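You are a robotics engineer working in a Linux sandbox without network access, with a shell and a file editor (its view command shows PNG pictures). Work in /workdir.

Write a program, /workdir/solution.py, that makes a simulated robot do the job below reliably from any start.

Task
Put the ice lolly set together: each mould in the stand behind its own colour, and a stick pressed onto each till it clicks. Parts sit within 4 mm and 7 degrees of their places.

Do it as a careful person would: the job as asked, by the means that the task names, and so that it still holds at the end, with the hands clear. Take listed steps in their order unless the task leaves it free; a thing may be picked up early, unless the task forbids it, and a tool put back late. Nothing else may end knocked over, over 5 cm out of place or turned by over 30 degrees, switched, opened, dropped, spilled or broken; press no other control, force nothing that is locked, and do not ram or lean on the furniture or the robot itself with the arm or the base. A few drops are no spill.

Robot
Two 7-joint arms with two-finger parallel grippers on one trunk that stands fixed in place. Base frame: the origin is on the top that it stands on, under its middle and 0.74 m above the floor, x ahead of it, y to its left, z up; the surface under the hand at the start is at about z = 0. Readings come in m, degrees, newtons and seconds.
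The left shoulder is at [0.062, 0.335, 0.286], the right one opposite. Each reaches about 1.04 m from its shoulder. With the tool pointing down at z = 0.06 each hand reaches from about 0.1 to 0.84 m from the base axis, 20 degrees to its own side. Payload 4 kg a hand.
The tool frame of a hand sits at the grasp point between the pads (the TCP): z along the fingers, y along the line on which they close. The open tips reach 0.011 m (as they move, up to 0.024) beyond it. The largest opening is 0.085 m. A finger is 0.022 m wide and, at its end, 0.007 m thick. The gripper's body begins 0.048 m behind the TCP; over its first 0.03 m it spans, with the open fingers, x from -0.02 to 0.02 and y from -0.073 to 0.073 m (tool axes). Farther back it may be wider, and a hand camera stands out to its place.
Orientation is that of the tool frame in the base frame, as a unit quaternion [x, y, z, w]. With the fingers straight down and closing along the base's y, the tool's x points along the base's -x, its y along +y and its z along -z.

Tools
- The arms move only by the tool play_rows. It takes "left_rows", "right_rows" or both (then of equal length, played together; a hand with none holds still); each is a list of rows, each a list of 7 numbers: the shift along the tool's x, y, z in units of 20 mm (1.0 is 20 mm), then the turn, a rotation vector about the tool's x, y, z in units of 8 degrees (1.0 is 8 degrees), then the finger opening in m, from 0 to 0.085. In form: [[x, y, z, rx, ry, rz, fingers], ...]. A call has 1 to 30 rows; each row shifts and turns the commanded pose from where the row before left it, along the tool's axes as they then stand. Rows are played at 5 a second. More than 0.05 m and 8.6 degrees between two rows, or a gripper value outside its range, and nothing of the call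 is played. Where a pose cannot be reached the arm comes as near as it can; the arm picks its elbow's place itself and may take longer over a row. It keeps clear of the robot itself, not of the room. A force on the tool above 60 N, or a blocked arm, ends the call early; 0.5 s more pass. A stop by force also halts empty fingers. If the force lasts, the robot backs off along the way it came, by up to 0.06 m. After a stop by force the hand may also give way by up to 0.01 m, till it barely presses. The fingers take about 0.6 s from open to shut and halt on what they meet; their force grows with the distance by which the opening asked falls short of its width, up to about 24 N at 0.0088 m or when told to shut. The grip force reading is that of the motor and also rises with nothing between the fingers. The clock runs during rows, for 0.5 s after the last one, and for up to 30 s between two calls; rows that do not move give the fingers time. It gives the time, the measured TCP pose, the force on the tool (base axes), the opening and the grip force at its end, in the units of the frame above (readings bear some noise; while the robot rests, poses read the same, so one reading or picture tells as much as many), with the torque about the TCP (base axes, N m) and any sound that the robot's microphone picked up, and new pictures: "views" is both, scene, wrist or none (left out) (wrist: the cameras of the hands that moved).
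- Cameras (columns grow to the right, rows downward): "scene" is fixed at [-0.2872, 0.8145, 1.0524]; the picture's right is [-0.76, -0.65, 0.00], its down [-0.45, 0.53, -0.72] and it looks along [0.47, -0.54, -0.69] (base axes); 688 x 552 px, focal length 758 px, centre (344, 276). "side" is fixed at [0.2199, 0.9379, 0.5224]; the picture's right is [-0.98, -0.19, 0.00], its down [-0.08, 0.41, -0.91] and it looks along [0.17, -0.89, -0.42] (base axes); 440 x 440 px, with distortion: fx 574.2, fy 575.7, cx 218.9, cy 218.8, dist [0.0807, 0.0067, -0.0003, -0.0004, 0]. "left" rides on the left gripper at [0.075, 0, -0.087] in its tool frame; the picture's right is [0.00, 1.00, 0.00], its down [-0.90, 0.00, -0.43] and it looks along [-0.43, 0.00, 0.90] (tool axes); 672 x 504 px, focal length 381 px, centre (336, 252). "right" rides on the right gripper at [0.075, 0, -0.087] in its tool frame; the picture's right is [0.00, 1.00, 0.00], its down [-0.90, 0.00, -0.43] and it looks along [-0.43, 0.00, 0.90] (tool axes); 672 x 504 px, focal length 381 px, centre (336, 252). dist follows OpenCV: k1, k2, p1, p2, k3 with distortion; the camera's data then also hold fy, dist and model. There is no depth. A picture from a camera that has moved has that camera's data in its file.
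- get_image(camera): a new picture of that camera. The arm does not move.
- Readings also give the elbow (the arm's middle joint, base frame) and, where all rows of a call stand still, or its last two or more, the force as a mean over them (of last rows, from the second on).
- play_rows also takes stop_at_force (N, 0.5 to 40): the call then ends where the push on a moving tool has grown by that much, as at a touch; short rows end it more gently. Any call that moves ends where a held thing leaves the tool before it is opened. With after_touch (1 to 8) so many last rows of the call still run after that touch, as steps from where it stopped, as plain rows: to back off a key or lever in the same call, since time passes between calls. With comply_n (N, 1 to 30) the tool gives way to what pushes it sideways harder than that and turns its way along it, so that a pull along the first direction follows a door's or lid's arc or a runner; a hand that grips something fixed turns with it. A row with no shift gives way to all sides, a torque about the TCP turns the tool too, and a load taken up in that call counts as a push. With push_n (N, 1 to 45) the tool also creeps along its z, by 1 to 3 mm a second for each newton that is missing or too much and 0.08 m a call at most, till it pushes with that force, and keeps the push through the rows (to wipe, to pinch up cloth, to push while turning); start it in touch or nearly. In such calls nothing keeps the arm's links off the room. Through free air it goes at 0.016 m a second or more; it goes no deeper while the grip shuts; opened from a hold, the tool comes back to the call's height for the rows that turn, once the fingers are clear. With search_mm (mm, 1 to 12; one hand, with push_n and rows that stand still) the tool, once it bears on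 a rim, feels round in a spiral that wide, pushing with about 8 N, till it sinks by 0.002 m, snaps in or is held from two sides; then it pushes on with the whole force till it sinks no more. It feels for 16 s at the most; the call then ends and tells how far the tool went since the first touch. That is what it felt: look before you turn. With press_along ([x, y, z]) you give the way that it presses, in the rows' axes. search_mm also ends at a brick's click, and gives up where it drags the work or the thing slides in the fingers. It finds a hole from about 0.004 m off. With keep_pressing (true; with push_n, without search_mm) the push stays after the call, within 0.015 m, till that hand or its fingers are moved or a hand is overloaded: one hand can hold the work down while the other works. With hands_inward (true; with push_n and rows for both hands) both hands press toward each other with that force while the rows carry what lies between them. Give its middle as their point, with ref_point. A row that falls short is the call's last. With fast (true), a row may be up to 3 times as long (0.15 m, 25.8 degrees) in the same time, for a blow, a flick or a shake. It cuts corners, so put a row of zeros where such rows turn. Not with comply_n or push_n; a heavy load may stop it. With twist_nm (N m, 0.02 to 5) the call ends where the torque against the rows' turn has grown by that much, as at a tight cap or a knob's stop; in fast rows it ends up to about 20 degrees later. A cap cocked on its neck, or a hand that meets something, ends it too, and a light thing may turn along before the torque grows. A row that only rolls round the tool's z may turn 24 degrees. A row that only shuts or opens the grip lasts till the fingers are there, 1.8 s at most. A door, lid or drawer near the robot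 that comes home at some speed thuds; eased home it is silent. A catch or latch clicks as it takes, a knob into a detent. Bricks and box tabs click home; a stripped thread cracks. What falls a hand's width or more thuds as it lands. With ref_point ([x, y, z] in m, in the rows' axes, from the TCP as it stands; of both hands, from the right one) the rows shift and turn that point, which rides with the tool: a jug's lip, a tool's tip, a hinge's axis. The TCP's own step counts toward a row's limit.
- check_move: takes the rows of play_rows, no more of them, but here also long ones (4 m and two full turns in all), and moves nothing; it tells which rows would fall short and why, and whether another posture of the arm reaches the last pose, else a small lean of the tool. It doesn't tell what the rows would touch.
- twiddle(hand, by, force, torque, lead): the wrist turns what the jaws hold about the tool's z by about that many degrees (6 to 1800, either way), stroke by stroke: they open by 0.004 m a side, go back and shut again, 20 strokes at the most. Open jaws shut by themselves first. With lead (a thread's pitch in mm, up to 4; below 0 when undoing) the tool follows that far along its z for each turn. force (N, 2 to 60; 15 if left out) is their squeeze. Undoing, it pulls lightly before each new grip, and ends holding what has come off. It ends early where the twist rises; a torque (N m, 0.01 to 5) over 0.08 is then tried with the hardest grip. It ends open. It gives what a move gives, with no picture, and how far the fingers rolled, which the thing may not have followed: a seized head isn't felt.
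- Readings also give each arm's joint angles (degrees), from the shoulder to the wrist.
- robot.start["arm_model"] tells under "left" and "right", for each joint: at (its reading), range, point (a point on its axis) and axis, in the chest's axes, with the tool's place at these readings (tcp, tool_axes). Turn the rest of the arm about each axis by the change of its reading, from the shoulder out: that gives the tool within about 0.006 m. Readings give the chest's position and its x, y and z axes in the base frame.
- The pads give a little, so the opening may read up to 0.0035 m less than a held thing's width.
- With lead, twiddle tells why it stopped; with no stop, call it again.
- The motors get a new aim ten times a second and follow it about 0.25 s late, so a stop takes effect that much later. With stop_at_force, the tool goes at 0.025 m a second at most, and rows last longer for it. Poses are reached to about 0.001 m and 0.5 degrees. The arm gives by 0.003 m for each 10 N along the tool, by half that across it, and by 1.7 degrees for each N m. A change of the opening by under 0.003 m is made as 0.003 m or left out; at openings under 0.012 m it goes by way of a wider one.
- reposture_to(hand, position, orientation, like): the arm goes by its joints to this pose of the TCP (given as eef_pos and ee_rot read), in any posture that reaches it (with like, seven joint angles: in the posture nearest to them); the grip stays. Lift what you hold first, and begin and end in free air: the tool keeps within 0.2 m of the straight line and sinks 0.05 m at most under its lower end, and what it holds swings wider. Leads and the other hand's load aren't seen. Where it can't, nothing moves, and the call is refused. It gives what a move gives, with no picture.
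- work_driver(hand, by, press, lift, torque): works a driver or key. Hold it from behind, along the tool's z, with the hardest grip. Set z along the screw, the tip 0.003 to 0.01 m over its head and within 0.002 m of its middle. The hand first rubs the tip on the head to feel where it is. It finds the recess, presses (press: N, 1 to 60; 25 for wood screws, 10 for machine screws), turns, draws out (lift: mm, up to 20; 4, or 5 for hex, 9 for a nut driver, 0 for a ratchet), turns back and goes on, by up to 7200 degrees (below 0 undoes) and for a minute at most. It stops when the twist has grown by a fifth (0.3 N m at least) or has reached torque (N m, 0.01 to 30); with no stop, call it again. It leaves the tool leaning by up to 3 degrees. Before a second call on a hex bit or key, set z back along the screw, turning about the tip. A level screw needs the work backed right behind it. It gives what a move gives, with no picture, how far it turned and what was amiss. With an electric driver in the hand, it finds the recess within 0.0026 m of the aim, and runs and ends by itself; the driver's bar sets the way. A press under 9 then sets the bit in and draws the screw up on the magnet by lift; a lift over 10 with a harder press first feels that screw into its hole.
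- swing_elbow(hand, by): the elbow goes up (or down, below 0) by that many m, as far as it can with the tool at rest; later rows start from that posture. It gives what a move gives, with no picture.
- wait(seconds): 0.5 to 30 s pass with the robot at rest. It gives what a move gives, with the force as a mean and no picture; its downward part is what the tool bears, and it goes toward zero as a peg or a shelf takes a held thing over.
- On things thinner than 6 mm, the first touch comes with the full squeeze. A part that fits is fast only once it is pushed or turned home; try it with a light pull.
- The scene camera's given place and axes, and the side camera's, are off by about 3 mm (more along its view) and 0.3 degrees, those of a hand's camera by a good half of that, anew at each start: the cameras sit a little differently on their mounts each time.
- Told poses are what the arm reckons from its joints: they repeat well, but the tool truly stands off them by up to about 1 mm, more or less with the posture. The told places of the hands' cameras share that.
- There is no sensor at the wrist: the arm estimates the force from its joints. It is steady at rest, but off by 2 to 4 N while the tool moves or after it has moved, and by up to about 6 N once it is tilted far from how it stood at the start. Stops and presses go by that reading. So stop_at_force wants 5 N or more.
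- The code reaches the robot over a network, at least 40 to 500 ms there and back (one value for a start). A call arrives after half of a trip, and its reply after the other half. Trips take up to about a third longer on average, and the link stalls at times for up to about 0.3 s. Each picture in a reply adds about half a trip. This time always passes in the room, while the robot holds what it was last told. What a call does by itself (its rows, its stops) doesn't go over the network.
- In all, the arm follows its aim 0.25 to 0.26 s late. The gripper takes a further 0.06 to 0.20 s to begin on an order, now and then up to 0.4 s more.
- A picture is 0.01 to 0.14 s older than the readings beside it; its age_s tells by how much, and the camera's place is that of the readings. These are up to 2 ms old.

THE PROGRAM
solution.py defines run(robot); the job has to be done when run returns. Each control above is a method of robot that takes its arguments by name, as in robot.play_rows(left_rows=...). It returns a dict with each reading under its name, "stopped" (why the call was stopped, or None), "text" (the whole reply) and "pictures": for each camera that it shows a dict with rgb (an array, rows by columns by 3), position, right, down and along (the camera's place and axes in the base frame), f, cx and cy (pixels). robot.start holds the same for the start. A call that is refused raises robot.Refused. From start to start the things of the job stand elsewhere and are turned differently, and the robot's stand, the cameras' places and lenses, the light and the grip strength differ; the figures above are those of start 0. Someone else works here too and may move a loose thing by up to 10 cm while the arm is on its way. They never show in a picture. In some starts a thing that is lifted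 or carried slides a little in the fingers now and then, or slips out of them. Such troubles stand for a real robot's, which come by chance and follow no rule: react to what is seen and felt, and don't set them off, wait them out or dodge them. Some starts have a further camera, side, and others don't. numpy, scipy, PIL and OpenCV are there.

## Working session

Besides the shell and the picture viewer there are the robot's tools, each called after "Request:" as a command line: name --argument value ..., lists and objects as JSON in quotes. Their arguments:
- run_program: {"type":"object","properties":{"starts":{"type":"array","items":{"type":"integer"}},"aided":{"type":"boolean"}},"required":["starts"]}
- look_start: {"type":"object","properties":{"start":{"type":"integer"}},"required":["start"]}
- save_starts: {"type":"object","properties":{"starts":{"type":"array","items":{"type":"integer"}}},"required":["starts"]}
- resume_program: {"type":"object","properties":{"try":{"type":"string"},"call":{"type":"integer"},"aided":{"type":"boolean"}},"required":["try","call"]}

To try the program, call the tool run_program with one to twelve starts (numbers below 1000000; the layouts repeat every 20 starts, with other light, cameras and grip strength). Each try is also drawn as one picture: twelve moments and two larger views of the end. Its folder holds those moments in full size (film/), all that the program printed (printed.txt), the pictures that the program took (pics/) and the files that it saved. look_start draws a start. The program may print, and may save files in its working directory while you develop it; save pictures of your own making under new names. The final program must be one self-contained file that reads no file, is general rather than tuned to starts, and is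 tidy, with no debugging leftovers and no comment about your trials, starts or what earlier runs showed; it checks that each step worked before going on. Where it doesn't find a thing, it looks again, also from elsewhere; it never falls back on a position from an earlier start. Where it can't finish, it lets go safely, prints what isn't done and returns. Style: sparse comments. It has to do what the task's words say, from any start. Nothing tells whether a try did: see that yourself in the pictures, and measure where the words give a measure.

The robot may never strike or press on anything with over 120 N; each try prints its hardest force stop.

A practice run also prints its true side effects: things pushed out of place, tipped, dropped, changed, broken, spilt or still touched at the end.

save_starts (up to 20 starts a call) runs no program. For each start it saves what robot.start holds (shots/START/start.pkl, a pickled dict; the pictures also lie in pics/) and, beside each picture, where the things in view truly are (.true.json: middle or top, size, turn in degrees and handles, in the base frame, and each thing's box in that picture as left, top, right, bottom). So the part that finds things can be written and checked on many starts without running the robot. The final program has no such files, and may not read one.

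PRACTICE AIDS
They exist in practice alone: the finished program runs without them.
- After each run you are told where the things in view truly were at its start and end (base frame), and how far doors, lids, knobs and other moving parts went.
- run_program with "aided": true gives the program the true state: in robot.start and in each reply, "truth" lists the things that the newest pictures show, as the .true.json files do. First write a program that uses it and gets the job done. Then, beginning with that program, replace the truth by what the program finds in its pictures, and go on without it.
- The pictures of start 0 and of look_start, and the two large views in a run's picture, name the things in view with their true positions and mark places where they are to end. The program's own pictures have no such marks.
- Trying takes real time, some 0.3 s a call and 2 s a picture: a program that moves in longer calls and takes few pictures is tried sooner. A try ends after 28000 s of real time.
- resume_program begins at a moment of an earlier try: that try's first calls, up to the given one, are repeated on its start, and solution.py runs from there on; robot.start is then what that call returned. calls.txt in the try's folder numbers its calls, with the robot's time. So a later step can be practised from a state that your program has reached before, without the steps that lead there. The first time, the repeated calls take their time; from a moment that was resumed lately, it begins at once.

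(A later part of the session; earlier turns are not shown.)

Request:
run_program --starts '[4]' --aided true

```text
start 4: the program ran to its end; ended at 30 s after 24 calls; force stops 0; side effects: none; picture: runs/002_start4/film.png
truly, at the start (base frame, m): lolly stand middle [0.29, 0.05, 0.031], turned -90.0 degrees; red lolly mould middle [0.34, 0.373, 0.052], turned -78.0 degrees; yellow lolly mould middle [0.254, 0.249, 0.052], turned -111.0 degrees; green lolly mould middle [0.23, 0.35, 0.052], turned -90.0 degrees; purple lolly mould middle [0.35, 0.26, 0.052], turned -90.0 degrees; lolly stick middle [0.22, -0.21, 0.063], turned 0.0 degrees; lolly stick middle [0.267, -0.21, 0.063], turned 0.0 degrees; lolly stick middle [0.313, -0.21, 0.063], turned 0.0 degrees; lolly stick middle [0.36, -0.21, 0.063], turned 0.0 degrees; lolly set leaflet middle [0.552, 0.271, 0.133], turned -88.0 degrees; stick rest middle [0.29, -0.21, 0.039], turned -90.0 degrees; teal prep board middle [0.29, 0.05, 0.004], turned -90.0 degrees
truly, at the end (base frame, m): lolly stand middle [0.29, 0.05, 0.031], turned -90.0 degrees; red lolly mould middle [0.34, 0.373, 0.052], turned -78.0 degrees; yellow lolly mould middle [0.254, 0.249, 0.052], turned -111.0 degrees; green lolly mould middle [0.23, 0.35, 0.052], turned -90.0 degrees; purple lolly mould middle [0.35, 0.26, 0.052], turned -90.0 degrees; lolly stick middle [0.22, -0.21, 0.063], turned 0.0 degrees; lolly stick middle [0.267, -0.21, 0.063], turned 0.0 degrees; lolly stick middle [0.313, -0.21, 0.063], turned 0.0 degrees; lolly stick middle [0.36, -0.21, 0.063], turned 0.0 degrees; teal prep board middle [0.29, 0.05, 0.004], turned -90.0 degrees; stick rest middle [0.29, -0.21, 0.039], turned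 -90.0 degrees; lolly set leaflet middle [0.552, 0.271, 0.133], turned -88.0 degrees
[0.035, 0.05, 0.098], 'yaw': 0.0, 'tilt': 0, 'foot_top_z': [0.014, 0.112]}, {'name': 'lolly stick', 'centre': [0.267, -0.21, 0.063], 'size': [0.035, 0.05, 0.098], 'yaw': 0.0, 'tilt': 0, 'foot_top_z': [0.014, 0.112]}, {'name': 'lolly stick', 'centre': [0.313, -0.21, 0.063], 'size': [0.035, 0.05, 0.098], 'yaw': 0.0, 'tilt': 0, 'foot_top_z': [0.014, 0.112]}, {'name': 'lolly stick', 'centre': [0.36, -0.21, 0.063], 'size': [0.035, 0.05, 0.098], 'yaw': 0.0, 'tilt': 0, 'foot_top_z': [0.014, 0.112]}, {'name': 'lolly set leaflet', 'centre': [0.552, 0.271, 0.133], 'size': [0.42, 0.193, 0.265], 'yaw': -88.0, 'tilt': 0, 'foot_top_z': [0.0, 0.265]}, {'name': 'stick rest', 'centre': [0.29, -0.21, 0.039], 'size': [0.12, 0.19, 0.062], 'yaw': -90.0, 'tilt': 0, 'foot_top_z': [0.008, 0.07]}, {'name': 'teal prep board', 'centre': [0.29, 0.05, 0.004], 'size': [0.8, 0.3, 0.008], 'yaw': -90.0, 'tilt': 0, 'foot_top_z': [0.0, 0.008]}]
a asked [0.35, 0.35, 0.3] got [0.3492 0.3509 0.3   ] [-0.23  0.23 -0.23] None [-73.2, 35.3, -107.4, 107.9, 33.6, 84.8, 139.1]
b asked [0.36, -0.21, 0.2] got [ 0.3602 -0.2105  0.1996] [0.   0.   0.11] None [14.4, 10.4, -8.2, 117.1, 1.8, 52.6, 156.5]
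dict_keys(['stopped', 'text', 'taken', 'truth', 'pictures']) taken
c asked [0.3, -0.21, 0.15] got [ 0.2996 -0.2094  0.1505] [-0.11  0.23  0.11] None [17.5, 9.5, -10.3, 130.8, 2.9, 39.8, 150.3]
d asked [0.34, -0.25, 0.15] got [ 0.3406 -0.25    0.1499] [ 0.08  0.24 -0.32] None [-35.2, 67.8, -108.0, 125.8, 61.6, 90.3, 175.3]
e asked [0.34, -0.27, 0.15] got [ 0.3393 -0.2693  0.1496] [ 0.04 -0.08 -0.18] None [-37.8, 109.1, -150.1, 129.7, 64.1, 117.3, 175.3]
f asked [0.34, -0.3, 0.12] got [ 0.3393 -0.2691  0.1494] [  0.04 -20.26  -0.11] None [-37.7, 109.0, -150.0, 129.8, 64.1, 117.3, 175.3]
g asked [0.34, -0.3, 0.3] got [ 0.3393 -0.3015  0.3003] [0.46 0.   0.11] None [-52.3, 52.0, -120.7, 109.1, 43.4, 99.9, 108.1]
h asked [0.33, 0.3, 0.17] got [0.3301 0.2997 0.1705] [ 0.   -0.11 -0.11] None [-55.6, 35.4, -88.8, 126.7, 41.8, 60.3, 123.1]
i asked [0.33, 0.05, 0.25] got [0.3308 0.0501 0.2511] [0. 0. 0.] None [-2.3, 32.2, -73.9, 99.2, 32.2, 73.7, 101.1]
j asked [0.33, 0.05, 0.13] got [0.3308 0.0498 0.1288] [-0.11  0.   -0.11] None [5.2, 40.7, -62.5, 111.0, 43.9, 56.3, 91.4]
k asked [0.33, 0.05, 0.13] got [0.33   0.0502 0.1306] [0.08 0.08 0.08] None [-0.3, 55.0, -82.1, 110.9, 58.6, 71.9, 166.8]
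l asked [0.36, 0.05, 0.25] got [0.3596 0.0502 0.25  ] [ 0.23 -0.12  0.28] None [19.4, 20.0, -63.3, 122.0, 67.8, 65.0, 58.6]
```

```bash
cd /workdir; ls runs/002_start4 runs/002_start4/pics | head -60; cat runs/002_start4/calls.txt | head -8; head -c 600 runs/002_start4/printed.txt; python3 -c "
import pickle
from PIL import Image
L=pickle.load(open('runs/002_start4/log.pkl','rb'))
print(L[1][2]['text']); print(L[1][2].keys())
W=Image.new('RGB',(672*3,504*2))
for i,k in enumerate([1,2,3,4,7,8]):
    W.paste(Image.fromarray(list(L[k][1]['pictures'].values())[0]['rgb']),((i%3)*672,(i//3)*504))
W.save('m0.png')
W=Image.new('RGB',(672*3,504))
for i,k in enumerate([9,10,11]):
    W.paste(Image.fromarray(list(L[k][1]['pictures'].values())[0]['rgb']),((i%3)*672,(i//3)*504))
W.save('m1.png')
"
```

```text
runs/002_start4:
calls.txt
film
film.png
log.pkl
pics
printed.txt
solution.py

runs/002_start4/pics:
000_left.json
000_left.png
000_right.json
000_right.png
000_scene.json
000_scene.png
000_side.json
000_side.png
002_left.json
002_left.png
004_right.json
004_right.png
007_right.json
007_right.png
009_right.json
009_right.png
012_right.json
012_right.png
014_right.json
014_right.png
016_right.json
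016_right.png
019_left.json
019_left.png
021_left.json
021_left.png
024_left.json
024_left.png
026_left.json
026_left.png
029_left.json
029_left.png
1 1.5 s play_rows
2 1.7 s get_image
3 3.7 s play_rows
4 4.0 s get_image
5 5.2 s play_rows
6 5.5 s get_image
7 9.0 s play_rows
8 9.2 s get_image
[{'name': 'lolly stand', 'centre': [0.29, 0.05, 0.031], 'size': [0.23, 0.09, 0.046], 'yaw': -90.0, 'tilt': 0, 'foot_top_z': [0.008, 0.054]}, {'name': 'red lolly mould', 'centre': [0.34, 0.373, 0.052], 'size': [0.028, 0.043, 0.088], 'yaw': -78.0, 'tilt': 0, 'foot_top_z': [0.008, 0.096]}, {'name': 'yellow lolly mould', 'centre': [0.254, 0.249, 0.052], 'size': [0.028, 0.043, 0.088], 'yaw': -111.0, 'tilt': 0, 'foot_top_z': [0.008, 0.096]}, {'name': 'green lolly mould', 'centre': [0.23, 0.35, 0.052], 'size': [0.028, 0.043, 0.088], 'yaw': -90.0, 'tilt': 0, 'foot_top_z': [0.008, 0.096]}, {'name': 'puclock: 3.7
left_eef_pos: [0.3495, 0.3501, 0.2998]
left_ee_rot: [0.001, 1.0, 0.0, 0.0]
left_force: [2.0, 0.0, 1.3]
left_ft_torque: [-0.06, 0.28, -0.16]
left_width: 0.0853
left_finger_force: 0.1
left_joint angles: [-72.8, 35.1, -107.1, 107.7, 33.5, 84.9, 139.0]
left_elbow: [0.117, 0.56, 0.6339]
right_eef_pos: [0.3602, -0.2105, 0.1996]
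right_ee_rot: [-0.001, 1.0, 0.0, 0.0]
right_force: [2.7, -1.1, -1.9]
right_ft_torque: [0.02, 0.36, 0.02]
right_width: 0.0853
right_finger_force: 0.0
right_joint angles: [14.4, 10.4, -8.2, 117.1, 1.8, 52.6, 156.5]
right_elbow: [0.1339, -0.3169, 0.7001]
right joints allow a turn about the tool's z of: [360.0, -20.0]
chest position: [0.0, 0.0002, 0.2859]
chest axes: [[1.0, 0.0, 0.0], [0.0, 1.0, 0.0], [0.0, 0.0, 1.0]]
dict_keys(['stopped', 'text', 'clock', 'left_eef_pos', 'left_ee_rot', 'left_force', 'left_ft_torque', 'left_width', 'left_finger_force', 'left_joint angles', 'left_elbow', 'right_eef_pos', 'right_ee_rot', 'right_force', 'right_ft_torque', 'right_width', 'right_finger_force', 'right_joint angles', 'right_elbow', "right joints allow a turn about the tool's z of", 'chest position', 'chest axes', 'truth', 'pictures'])
```

View /workdir/m0.png

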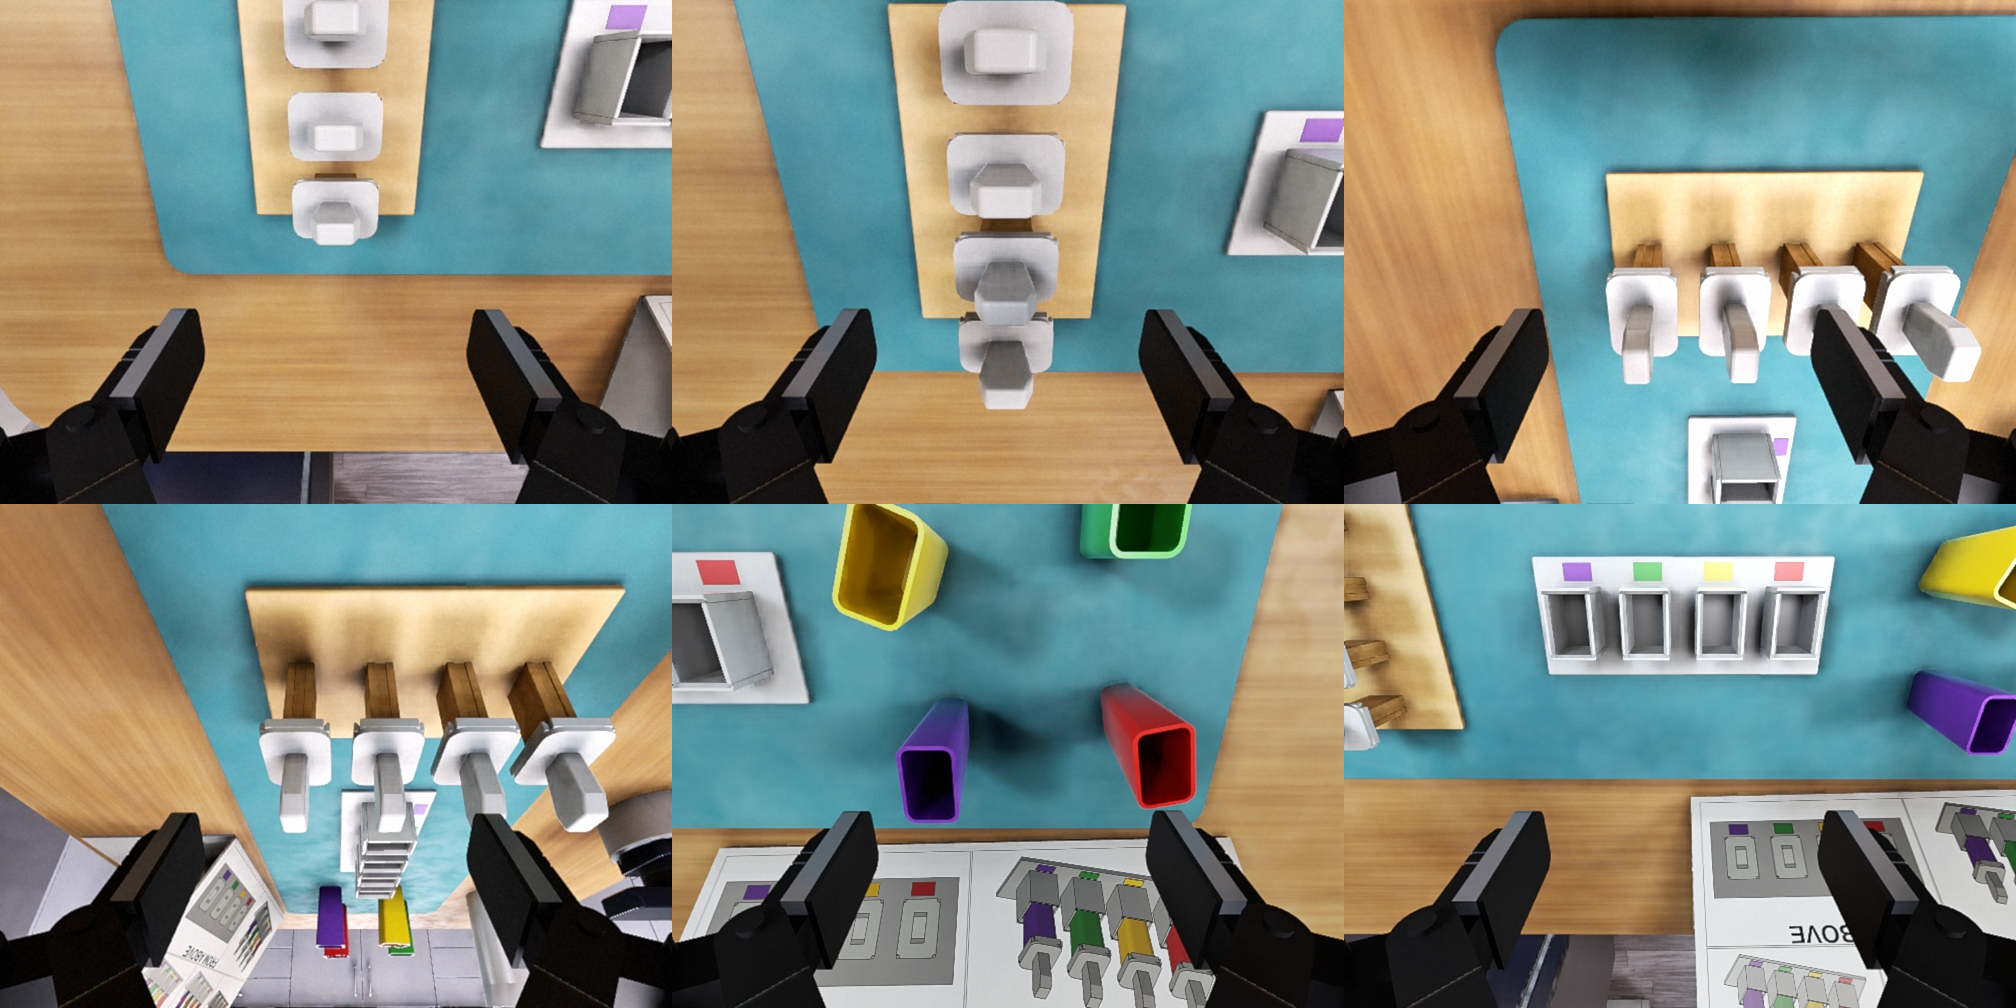

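View /workdir/m1.png

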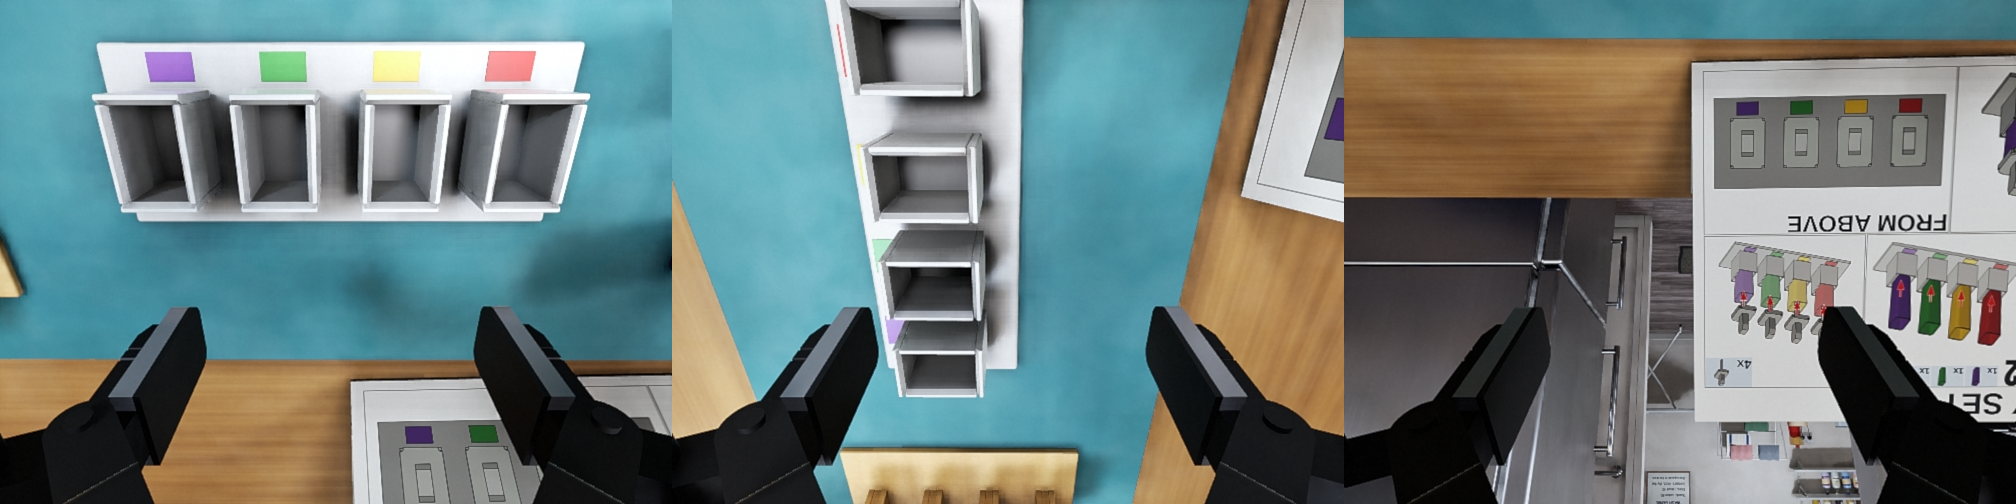

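```bash
cd /workdir; cat > dev/tools.py <<'E'
import numpy as np, cv2, pickle
from PIL import Image, ImageDraw
def proj(c,P):
    d=np.asarray(P,float)-c['position']
    z=d@c['along']
    return np.stack([c['cx']+c['f']*(d@c['right'])/z, c['cy']+c['f']*(d@c['down'])/z],-1)
def ray(c,u,v):
    return c['along']+c['right']*(u-c['cx'])/c['f']+c['down']*(v-c['cy'])/c['f']
def onz(c,u,v,z):
    r=ray(c,u,v); return c['position']+r*(z-c['position'][2])/r[2]
def rect(c,cx,cy,z,w,h,res,grid=0.01):
    ys=cy+(np.arange(int(w/res))-int(w/res)/2)*res; xs=cx+(np.arange(int(h/res))-int(h/res)/2)*res
    Y,X=np.meshgrid(ys,xs)
    uv=proj(c,np.stack([X,Y,np.full_like(X,z)],-1)).astype(np.float32)-0.5
    im=cv2.remap(c['rgb'],uv[...,0],uv[...,1],cv2.INTER_CUBIC)
    if grid:
        for k in range(-30,31):
            j=int(round(len(ys)/2+k*grid/res)); i=int(round(len(xs)/2+k*grid/res))
            col=np.array([255,0,0] if k==0 else [0,0,255])
            if 0<=j<len(ys): im[::3,j]=col
            if 0<=i<len(xs): im[i,::3]=col
    return im
def cam(e): return list(e['pictures'].values())[0]
E
python3 -c "
from dev.tools import *
L=pickle.load(open('runs/002_start4/log.pkl','rb'))
C={e[0]:cam(e[1]) for e in L}
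a=rect(C['j'],0.29,0.05,0.054,0.25,0.1,0.000135)
b=rect(C['j'],0.29,0.05,0.014,0.25,0.1,0.000135)
Image.fromarray(np.vstack([a,b])).save('m0.png')
im=C['d']['rgb'][230:400,240:660]; im2=C['e']['rgb'][130:340,230:650]
Image.fromarray(cv2.resize(np.vstack([im,im2]),None,fx=4,fy=4,interpolation=cv2.INTER_CUBIC)).save('m1.png')
"
```

```text
(no output)
```

View /workdir/m0.png

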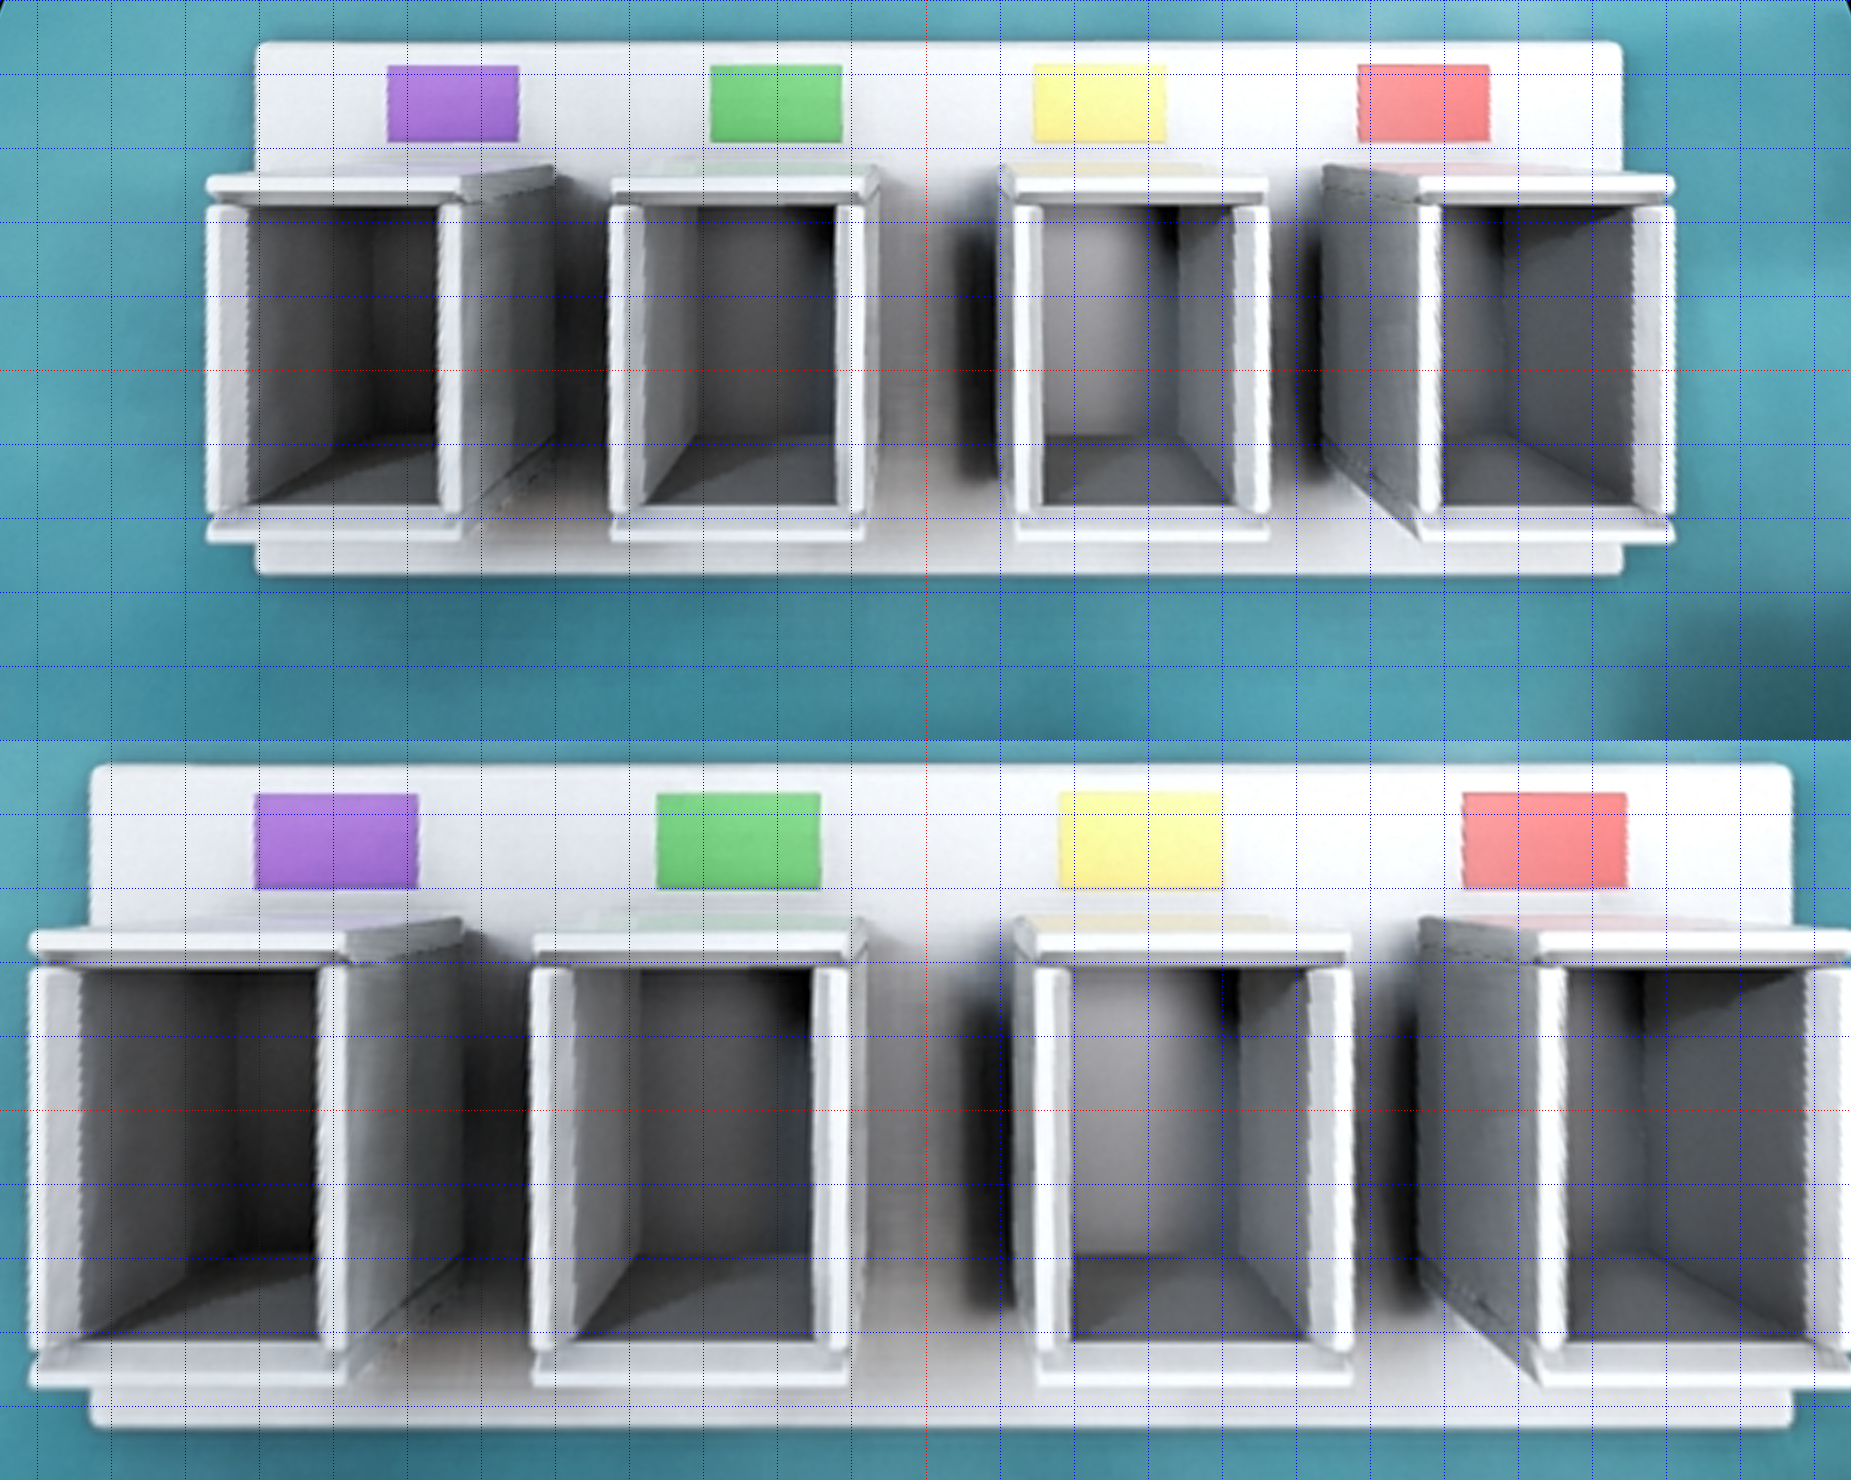

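View /workdir/m1.png

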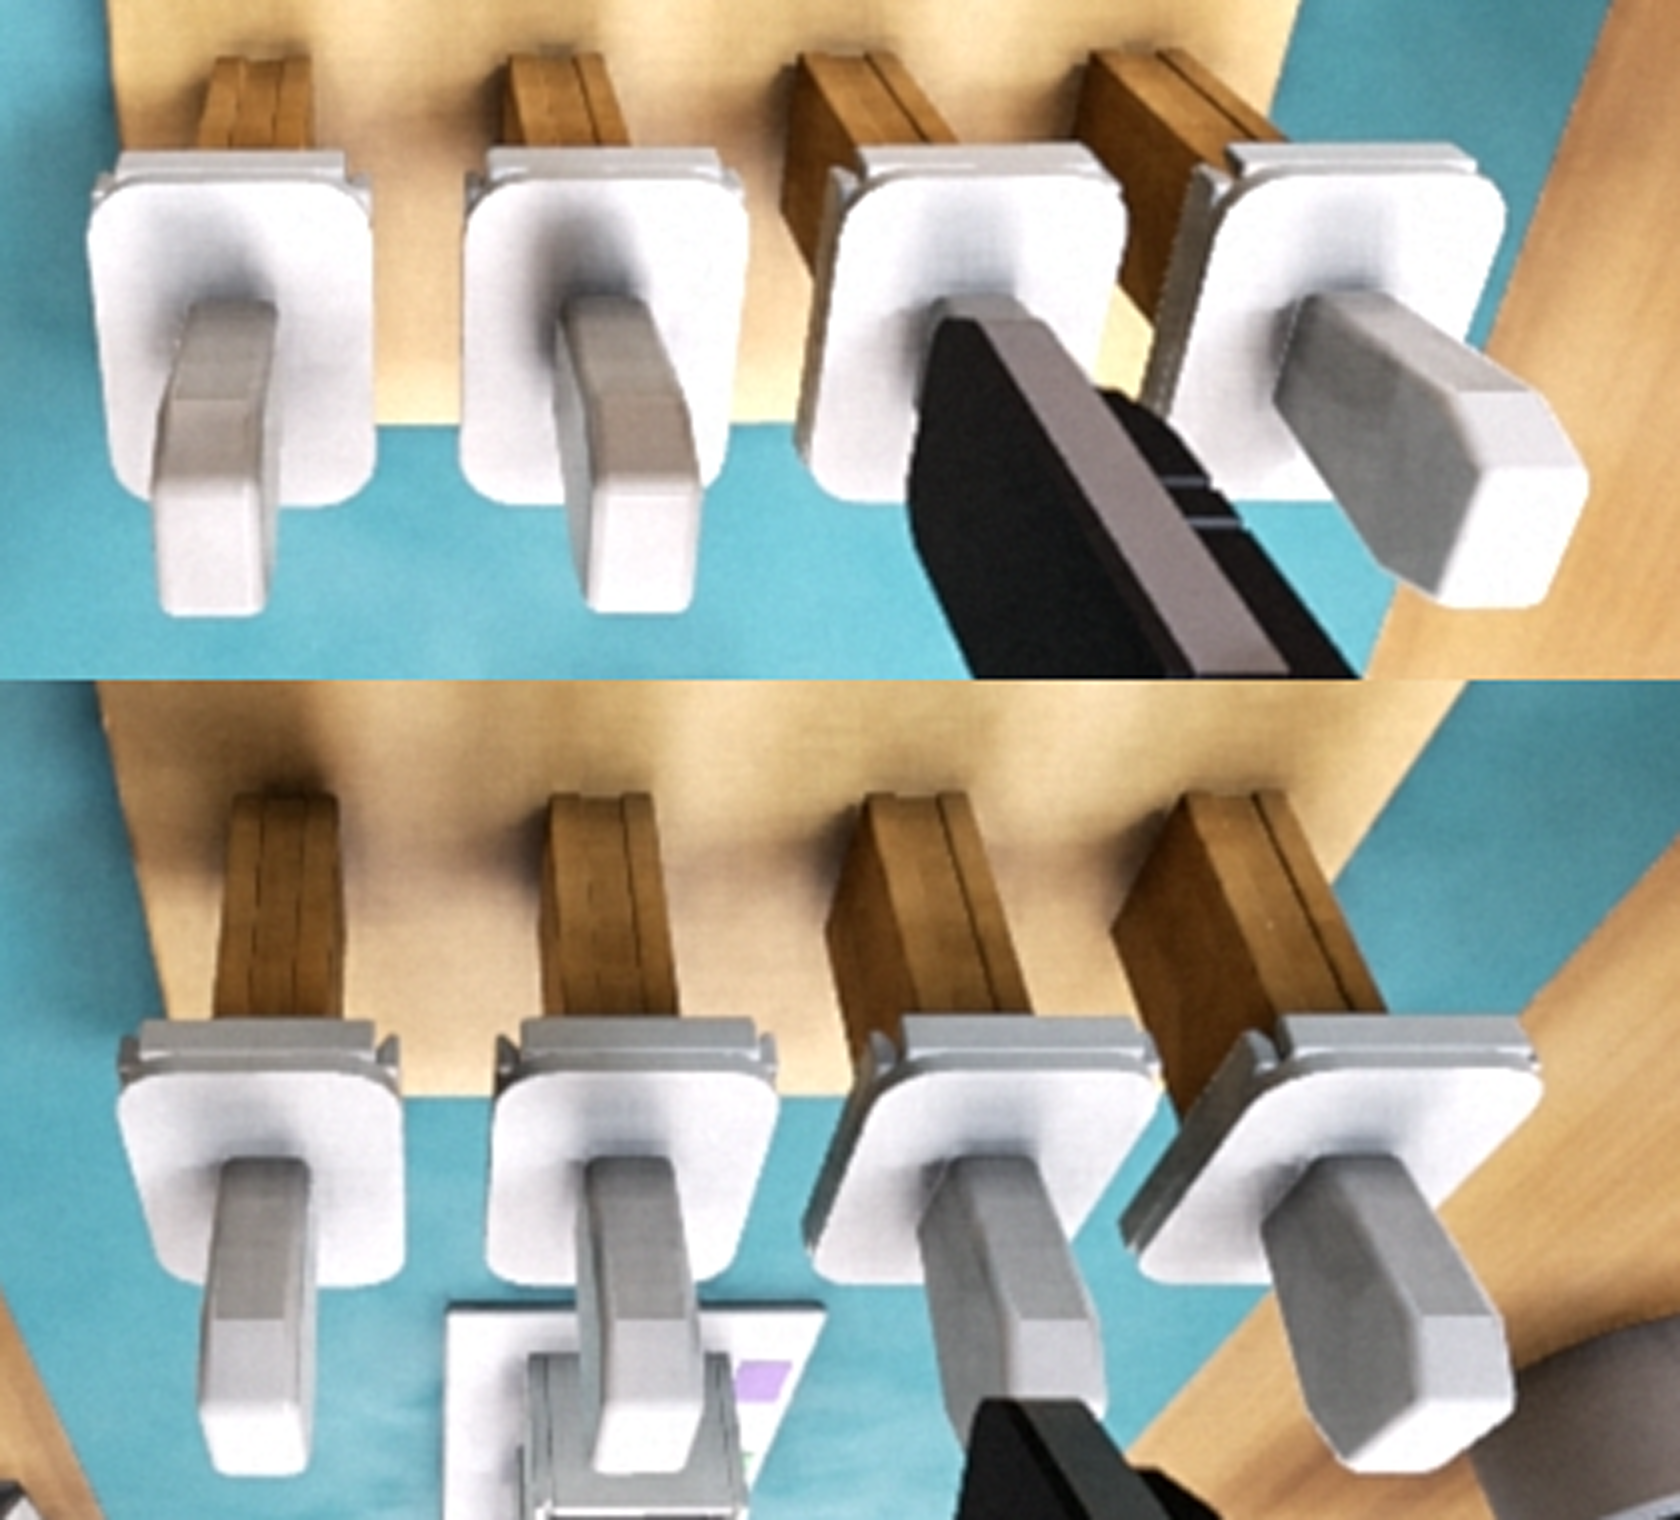

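```bash
cd /workdir
cat > dev/base.py <<'E'
import numpy as np, cv2, pickle
from scipy.spatial.transform import Rotation as Rot
DOWN = Rot.from_quat([0, 1, 0, 0])
def rz(a): return Rot.from_euler('z', a, degrees=True)
def down(yaw, lean=0.0):
    return rz(yaw) * DOWN * Rot.from_euler('y', lean, degrees=True)
def wrap(a, period=360.0): return (a + period / 2) % period - period / 2
def split(rot):
    x, y, z, w = (rot * DOWN.inv()).as_quat()
    yaw = np.degrees(2 * np.arctan2(z, w))
    return yaw, ((rz(yaw) * DOWN).inv() * rot).as_rotvec()

class Hand:
    def __init__(s, robot, side, st):
        s.robot, s.side, s.st = robot, side, st
        s.opening = 0.085
        m = robot.start['arm_model'][side]
        s.shoulder = np.array(m['point'][0][:2])
        s.sign = np.sign(m['axis'][6][2] * -m['tool_axes'][2][2])
    @property
    def r(s): return s.st['r']
    def get(s, k): return s.r[s.side + '_' + k]
    @property
    def pos(s): return np.array(s.get('eef_pos'))
    @property
    def rot(s): return Rot.from_quat(s.get('ee_rot'))
    def mid(s, p):
        d = p[:2] - s.shoulder
        return np.degrees(np.arctan2(d[1], d[0])) + 180
    def pick_yaw(s, p, yaw, period=180):
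        return s.mid(p) + wrap(yaw - s.mid(p), period)
    def rows(s, p1, r1, step=0.04, turn=8.0):
        p0, r0 = s.pos, s.rot
        y0, t0 = split(r0); y1, t1 = split(r1)
        y0 = s.mid(p0) + s.sign * s.get('joint angles')[6] + wrap(y0 - s.mid(p0) - s.sign * s.get('joint angles')[6])
        y1 = s.mid(p1) + wrap(y1 - s.mid(p1))
        n = int(max(1, np.ceil(np.linalg.norm(p1 - p0) / step), np.ceil(np.hypot(y1 - y0, np.degrees(np.linalg.norm(t1 - t0))) / turn)))
        out = []
        ra = r0
        for i in range(1, n + 1):
            rb = rz(y0 + (y1 - y0) * i / n) * DOWN * Rot.from_rotvec(t0 + (t1 - t0) * i / n)
            out.append(list(map(float, [*(ra.inv().apply((p1 - p0) / n) / 0.02), *((ra.inv() * rb).as_rotvec(degrees=True) / 8), s.opening])))
            ra = rb
        return out
    def play(s, rows, **kw):
        kw.setdefault('views', 'none')
        while rows:
            k = dict(kw)
            if len(rows) > 30: k['views'] = 'none'
            s.st['r'] = s.robot.play_rows(**{s.side + '_rows': rows[:30]}, **k)
            rows = rows[30:]
            if s.r['stopped']: break
        return s.r
    def go(s, p, r, step=0.04, settle=0, **kw):
        return s.play(s.rows(np.array(p, float), r, step) + [[0]*6+[s.opening]]*settle, **kw)
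    def grip(s, w, n=1, **kw):
        s.opening = w
        return s.play([[0] * 6 + [w]] * n, **kw)
E
cat > dev/ex2.py <<'E'
STD = ('eef_pos','ee_rot','force','ft_torque','width','finger_force','joint angles','elbow')
def run(robot):
    st = {'r': robot.start}
    L, R = Hand(robot, 'left', st), Hand(robot, 'right', st)
    log = []
    def say(h, name):
        r = h.r
        extra = {k: v for k, v in r.items() if not k.endswith(STD) and not k.startswith('chest') and k not in ('text','truth','pictures','stopped','clock') and 'allow' not in k}
        print(f"{r['clock']:.1f} {name}", h.pos, round(split(h.rot)[0],1), 'F', h.get('force'), 'w', h.get('width'), h.get('finger_force'), np.round(h.get('joint angles')).astype(int), r['stopped'] or '', extra or '')
    def shot(h, name):
        g = robot.get_image(camera=h.side)
        log.append((name, h.side, g, {k: v for k, v in h.r.items() if k != 'pictures'}))
        return g['truth']
    def find(T, name): return [t for t in T if name in t['name']]
    try:
        for h, y in ((L, 0.27), (R, -0.27)):
            h.go([h.pos[0] - 0.03, h.pos[1], 0.34], h.rot)
            h.go([0.37, y, 0.34], down(180), settle=1); say(h, 'survey')
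        T = shot(L, 'survey'); TR = shot(R, 'survey')
        R.go([0.33, -0.38, 0.34], down(180))
        S = find(T, 'stand')[0]
        order = ['red', 'yellow', 'green', 'purple']
        def socket(S, k): return np.array(S['centre']) * [1, 1, 0] + rz(S['yaw']).apply([(k - 1.5) * 0.0544, 0, 0])
        for k, c in enumerate(order):
            M = find(T, c)[0]
            for i in range(3):
                p = np.array(M['centre']) * [1, 1, 0]
                r = down(L.pick_yaw(p, M['yaw'] + 90))
                L.opening = 0.05
                L.go(p + [0, 0, 0.21], r); L.go(p + [0, 0, 0.135], r, settle=1); say(L, 'hover ' + c)
                M2 = find(shot(L, 'hover_' + c), c)
                if M2 and np.allclose(M2[0]['centre'], M['centre'], atol=0.002): break
                print('MOVED', M, M2)
                L.go([0.37, 0.27, 0.34], down(180)); T = shot(L, 'survey'); M = find(T, c)[0]
            L.go(p + [0, 0, 0.093], r, step=0.015, settle=1); say(L, 'down'); shot(L, 'around_' + c)
            L.grip(0.0); say(L, 'gripped'); shot(L, 'gripped_' + c)
            L.go(p + [0, 0, 0.205], r, step=0.025); say(L, 'lifted'); shot(L, 'lifted_' + c)
            q = socket(S, k); r = down(L.pick_yaw(q, S['yaw'] + 90))
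            L.go(q + [0, 0, 0.205], r, settle=1); say(L, 'over'); 
            S2 = find(shot(L, 'over_' + c), 'stand')
            if S2 and not np.allclose(S2[0]['centre'], S['centre'], atol=0.002): print('STAND MOVED', S, S2)
            S = S2[0] if S2 else S
            q = socket(S, k); r = down(L.pick_yaw(q, S['yaw'] + 90))
            L.go(q + [0, 0, 0.152], r, step=0.02, settle=1); say(L, 'mouth'); print(find(shot(L, 'mouth_' + c), c))
            L.go(q + [0, 0, 0.090], r, step=0.005, stop_at_force=6); say(L, 'in')
            L.grip(0.042); say(L, 'open')
            L.go(q + [0, 0, 0.21], r); print(find(shot(L, 'placed_' + c), c))
        L.go([0.33, 0.42, 0.34], down(180))
        sticks = sorted(find(TR, 'lolly stick'), key=lambda t: t['centre'][0])
        for k, K in enumerate(sticks):
            p = np.array(K['centre']) * [1, 1, 0]
            r = down(R.pick_yaw(p, K['yaw'] + 90))
            R.opening = 0.032
            R.go(p + [0, 0, 0.24], r); R.go(p + [0, 0, 0.15], r, settle=1); say(R, 'hover stick')
            print([t['centre'] for t in find(shot(R, f'hover_s{k}'), 'lolly stick')])
            R.go(p + [0, 0, 0.102], r, step=0.015, settle=1); say(R, 'down'); shot(R, f'around_s{k}')
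            R.grip(0.0); say(R, 'gripped'); shot(R, f'gripped_s{k}')
            R.go(p + [0, 0, 0.245], r, step=0.02); say(R, 'lifted'); shot(R, f'lifted_s{k}')
            q = socket(S, k); r = down(R.pick_yaw(q, S['yaw'] + 90))
            R.go(q + [0, 0, 0.245], r, settle=1); say(R, 'over')
            S2 = find(shot(R, f'over_s{k}'), 'stand'); S = S2[0] if S2 else S
            q = socket(S, k); r = down(R.pick_yaw(q, S['yaw'] + 90))
            R.go(q + [0, 0, 0.20], r, step=0.02, settle=1); say(R, 'mouth'); shot(R, f'mouth_s{k}')
            R.go(q + [0, 0, 0.152], r, step=0.01, settle=1); say(R, 'near'); shot(R, f'near_s{k}')
            R.go(q + [0, 0, 0.12], r, step=0.003, stop_at_force=6); say(R, 'touch'); shot(R, f'touch_s{k}')
            for f in (10, 20, 30, 40):
                R.play([[0]*6+[0.0]]*5, push_n=f); say(R, f'push {f}')
                if 'click' in R.r['text']: print(R.r['text'].splitlines()[-3:]); break
            shot(R, f'pressed_s{k}')
            R.grip(0.03); say(R, 'open')
            R.go(q + [0, 0, 0.245], r); print([(t['centre'],t['yaw'],t['tilt']) for t in find(shot(R, f'placed_s{k}'), 'lolly stick')])
    finally:
        pickle.dump(log, open('log.pkl', 'wb'))
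E
cat dev/base.py dev/ex2.py > solution.py
```

```text
(no output)
```

Request:
run_program --starts '[4]' --aided true

```text
start 4: the program ran to its end; ended at 244 s after 176 calls; force stops 0; side effects: none; picture: runs/003_start4/film.png
truly, at the start (base frame, m): lolly stand middle [0.29, 0.05, 0.031], turned -90.0 degrees; red lolly mould middle [0.34, 0.373, 0.052], turned -78.0 degrees; yellow lolly mould middle [0.254, 0.249, 0.052], turned -111.0 degrees; green lolly mould middle [0.23, 0.35, 0.052], turned -90.0 degrees; purple lolly mould middle [0.35, 0.26, 0.052], turned -90.0 degrees; lolly stick middle [0.22, -0.21, 0.063], turned 0.0 degrees; lolly stick middle [0.267, -0.21, 0.063], turned 0.0 degrees; lolly stick middle [0.313, -0.21, 0.063], turned 0.0 degrees; lolly stick middle [0.36, -0.21, 0.063], turned 0.0 degrees; lolly set leaflet middle [0.552, 0.271, 0.133], turned -88.0 degrees; stick rest middle [0.29, -0.21, 0.039], turned -90.0 degrees; teal prep board middle [0.29, 0.05, 0.004], turned -90.0 degrees
truly, at the end (base frame, m): lolly stand middle [0.291, 0.052, 0.031], turned -90.0 degrees; red lolly mould middle [0.291, 0.134, 0.057], turned -90.0 degrees; yellow lolly mould middle [0.291, 0.079, 0.057], turned -90.0 degrees; green lolly mould middle [0.23, 0.35, 0.052], turned -90.0 degrees; purple lolly mould middle [0.291, -0.028, 0.057], turned -90.0 degrees; lolly stick middle [0.291, 0.134, 0.092], turned -90.0 degrees; lolly stick middle [0.291, 0.079, 0.092], turned -90.0 degrees; lolly stick middle [0.304, 0.026, 0.056], turned -111.0 degrees; lolly stick middle [0.291, -0.028, 0.096], turned -90.0 degrees; teal prep board middle [0.29, 0.05, 0.004], turned -90.0 degrees; stick rest middle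 [0.291, -0.21, 0.039], turned -90.0 degrees; lolly set leaflet middle [0.552, 0.271, 0.133], turned -88.0 degrees
4.8 [ -88  -45 -119  106  -47   58  -11]  
206.5 push 40 [0.2935 0.0268 0.0977] -180.2 F [-0.1, -3.3, 38.7] w 0.0119 34.1 [ -88  -45 -119  106  -47   58  -11]  
208.8 open [0.2935 0.0267 0.0978] -180.2 F [2.5, -1.1, -2.6] w 0.0296 0.1 [ -88  -45 -119  106  -47   58  -11]  
[([0.291, 0.134, 0.092], -90.0, 0), ([0.29, 0.08, 0.092], -90.0, 2), ([0.29, 0.011, 0.057], -91.0, 27), ([0.361, -0.21, 0.063], 0.0, 0)]
215.5 hover stick [ 0.36   -0.2108  0.1496] -90.0 F [2.6, 1.7, 0.1] w 0.0326 0.0 [-122  -22 -128  121  -24   48   98]  
[[0.291, 0.134, 0.092], [0.29, 0.08, 0.092], [0.29, 0.011, 0.057], [0.361, -0.21, 0.063]]
217.6 down [ 0.3596 -0.2096  0.102 ] -90.0 F [2.1, 1.1, -0.4] w 0.0326 0.1 [-127  -28 -133  125  -32   40  106]  
219.3 gripped [ 0.3597 -0.2095  0.1023] -90.0 F [2.2, 1.2, -0.3] w 0.0119 34.8 [-127  -28 -133  125  -32   40  106]  
222.0 lifted [ 0.3597 -0.2108  0.245 ] -90.0 F [3.6, 1.5, -1.1] w 0.0119 35.2 [-112  -12 -120  111  -12   64   86]  
225.8 over [ 0.2904 -0.0287  0.2451] -180.0 F [0.9, 0.5, -1.7] w 0.0119 34.8 [ -80  -28 -106  102  -28   72  -19]  
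227.7 mouth [ 0.2898 -0.0299  0.1994] -179.9 F [3.0, 0.3, -3.1] w 0.0119 34.6 [ -82  -31 -109  107  -33   66  -15]  
230.0 near [ 0.2899 -0.03    0.152 ] -180.5 F [1.9, 0.7, -1.0] w 0.0119 35.0 [ -86  -35 -114  111  -38   59  -11]  
232.6 touch [ 0.2906 -0.0297  0.137 ] -179.8 F [1.6, 1.9, 0.0] w 0.0119 35.1 [ -87  -36 -116  112  -40   57   -9] stopped in row 7 (right hand): the force on the tool changed by as much as was asked; the commanded pose now lies on the row's line, as far along as the tool got {'stopped in row 7 (right hand)': "the force on the tool changed by as much as was asked; the commanded pose now lies on the row's line, as far along as the tool got"}
234.7 push 10 [ 0.2906 -0.03    0.1366] -179.8 F [1.2, 1.2, 9.7] w 0.0119 34.8 [ -87  -37 -116  112  -40   57   -9]  
236.4 push 20 [ 0.2915 -0.0289  0.1363] -179.8 F [0.3, 0.3, 20.6] w 0.0119 34.8 [ -88  -37 -116  112  -40   58   -9]  
238.2 push 30 [ 0.292  -0.0284  0.1361] -179.8 F [-0.7, -0.3, 31.9] w 0.0119 35.0 [ -88  -37 -116  112  -40   58   -9]  
239.9 push 40 [ 0.2927 -0.0288  0.1321] -179.8 F [-0.5, -2.2, 41.1] w 0.0119 34.5 [ -88  -38 -116  112  -40   57   -9]  
242.4 open [ 0.2927 -0.0291  0.1329] -179.8 F [3.3, 1.7, 0.6] w 0.0296 0.1 [ -87  -38 -116  112  -40   57   -9]  
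[([0.291, 0.134, 0.092], -90.0, 0), ([0.291, 0.079, 0.092], -90.0, 1), ([0.304, 0.026, 0.056], -111.0, 40), ([0.291, -0.028, 0.096], -90.0, 1)]
```

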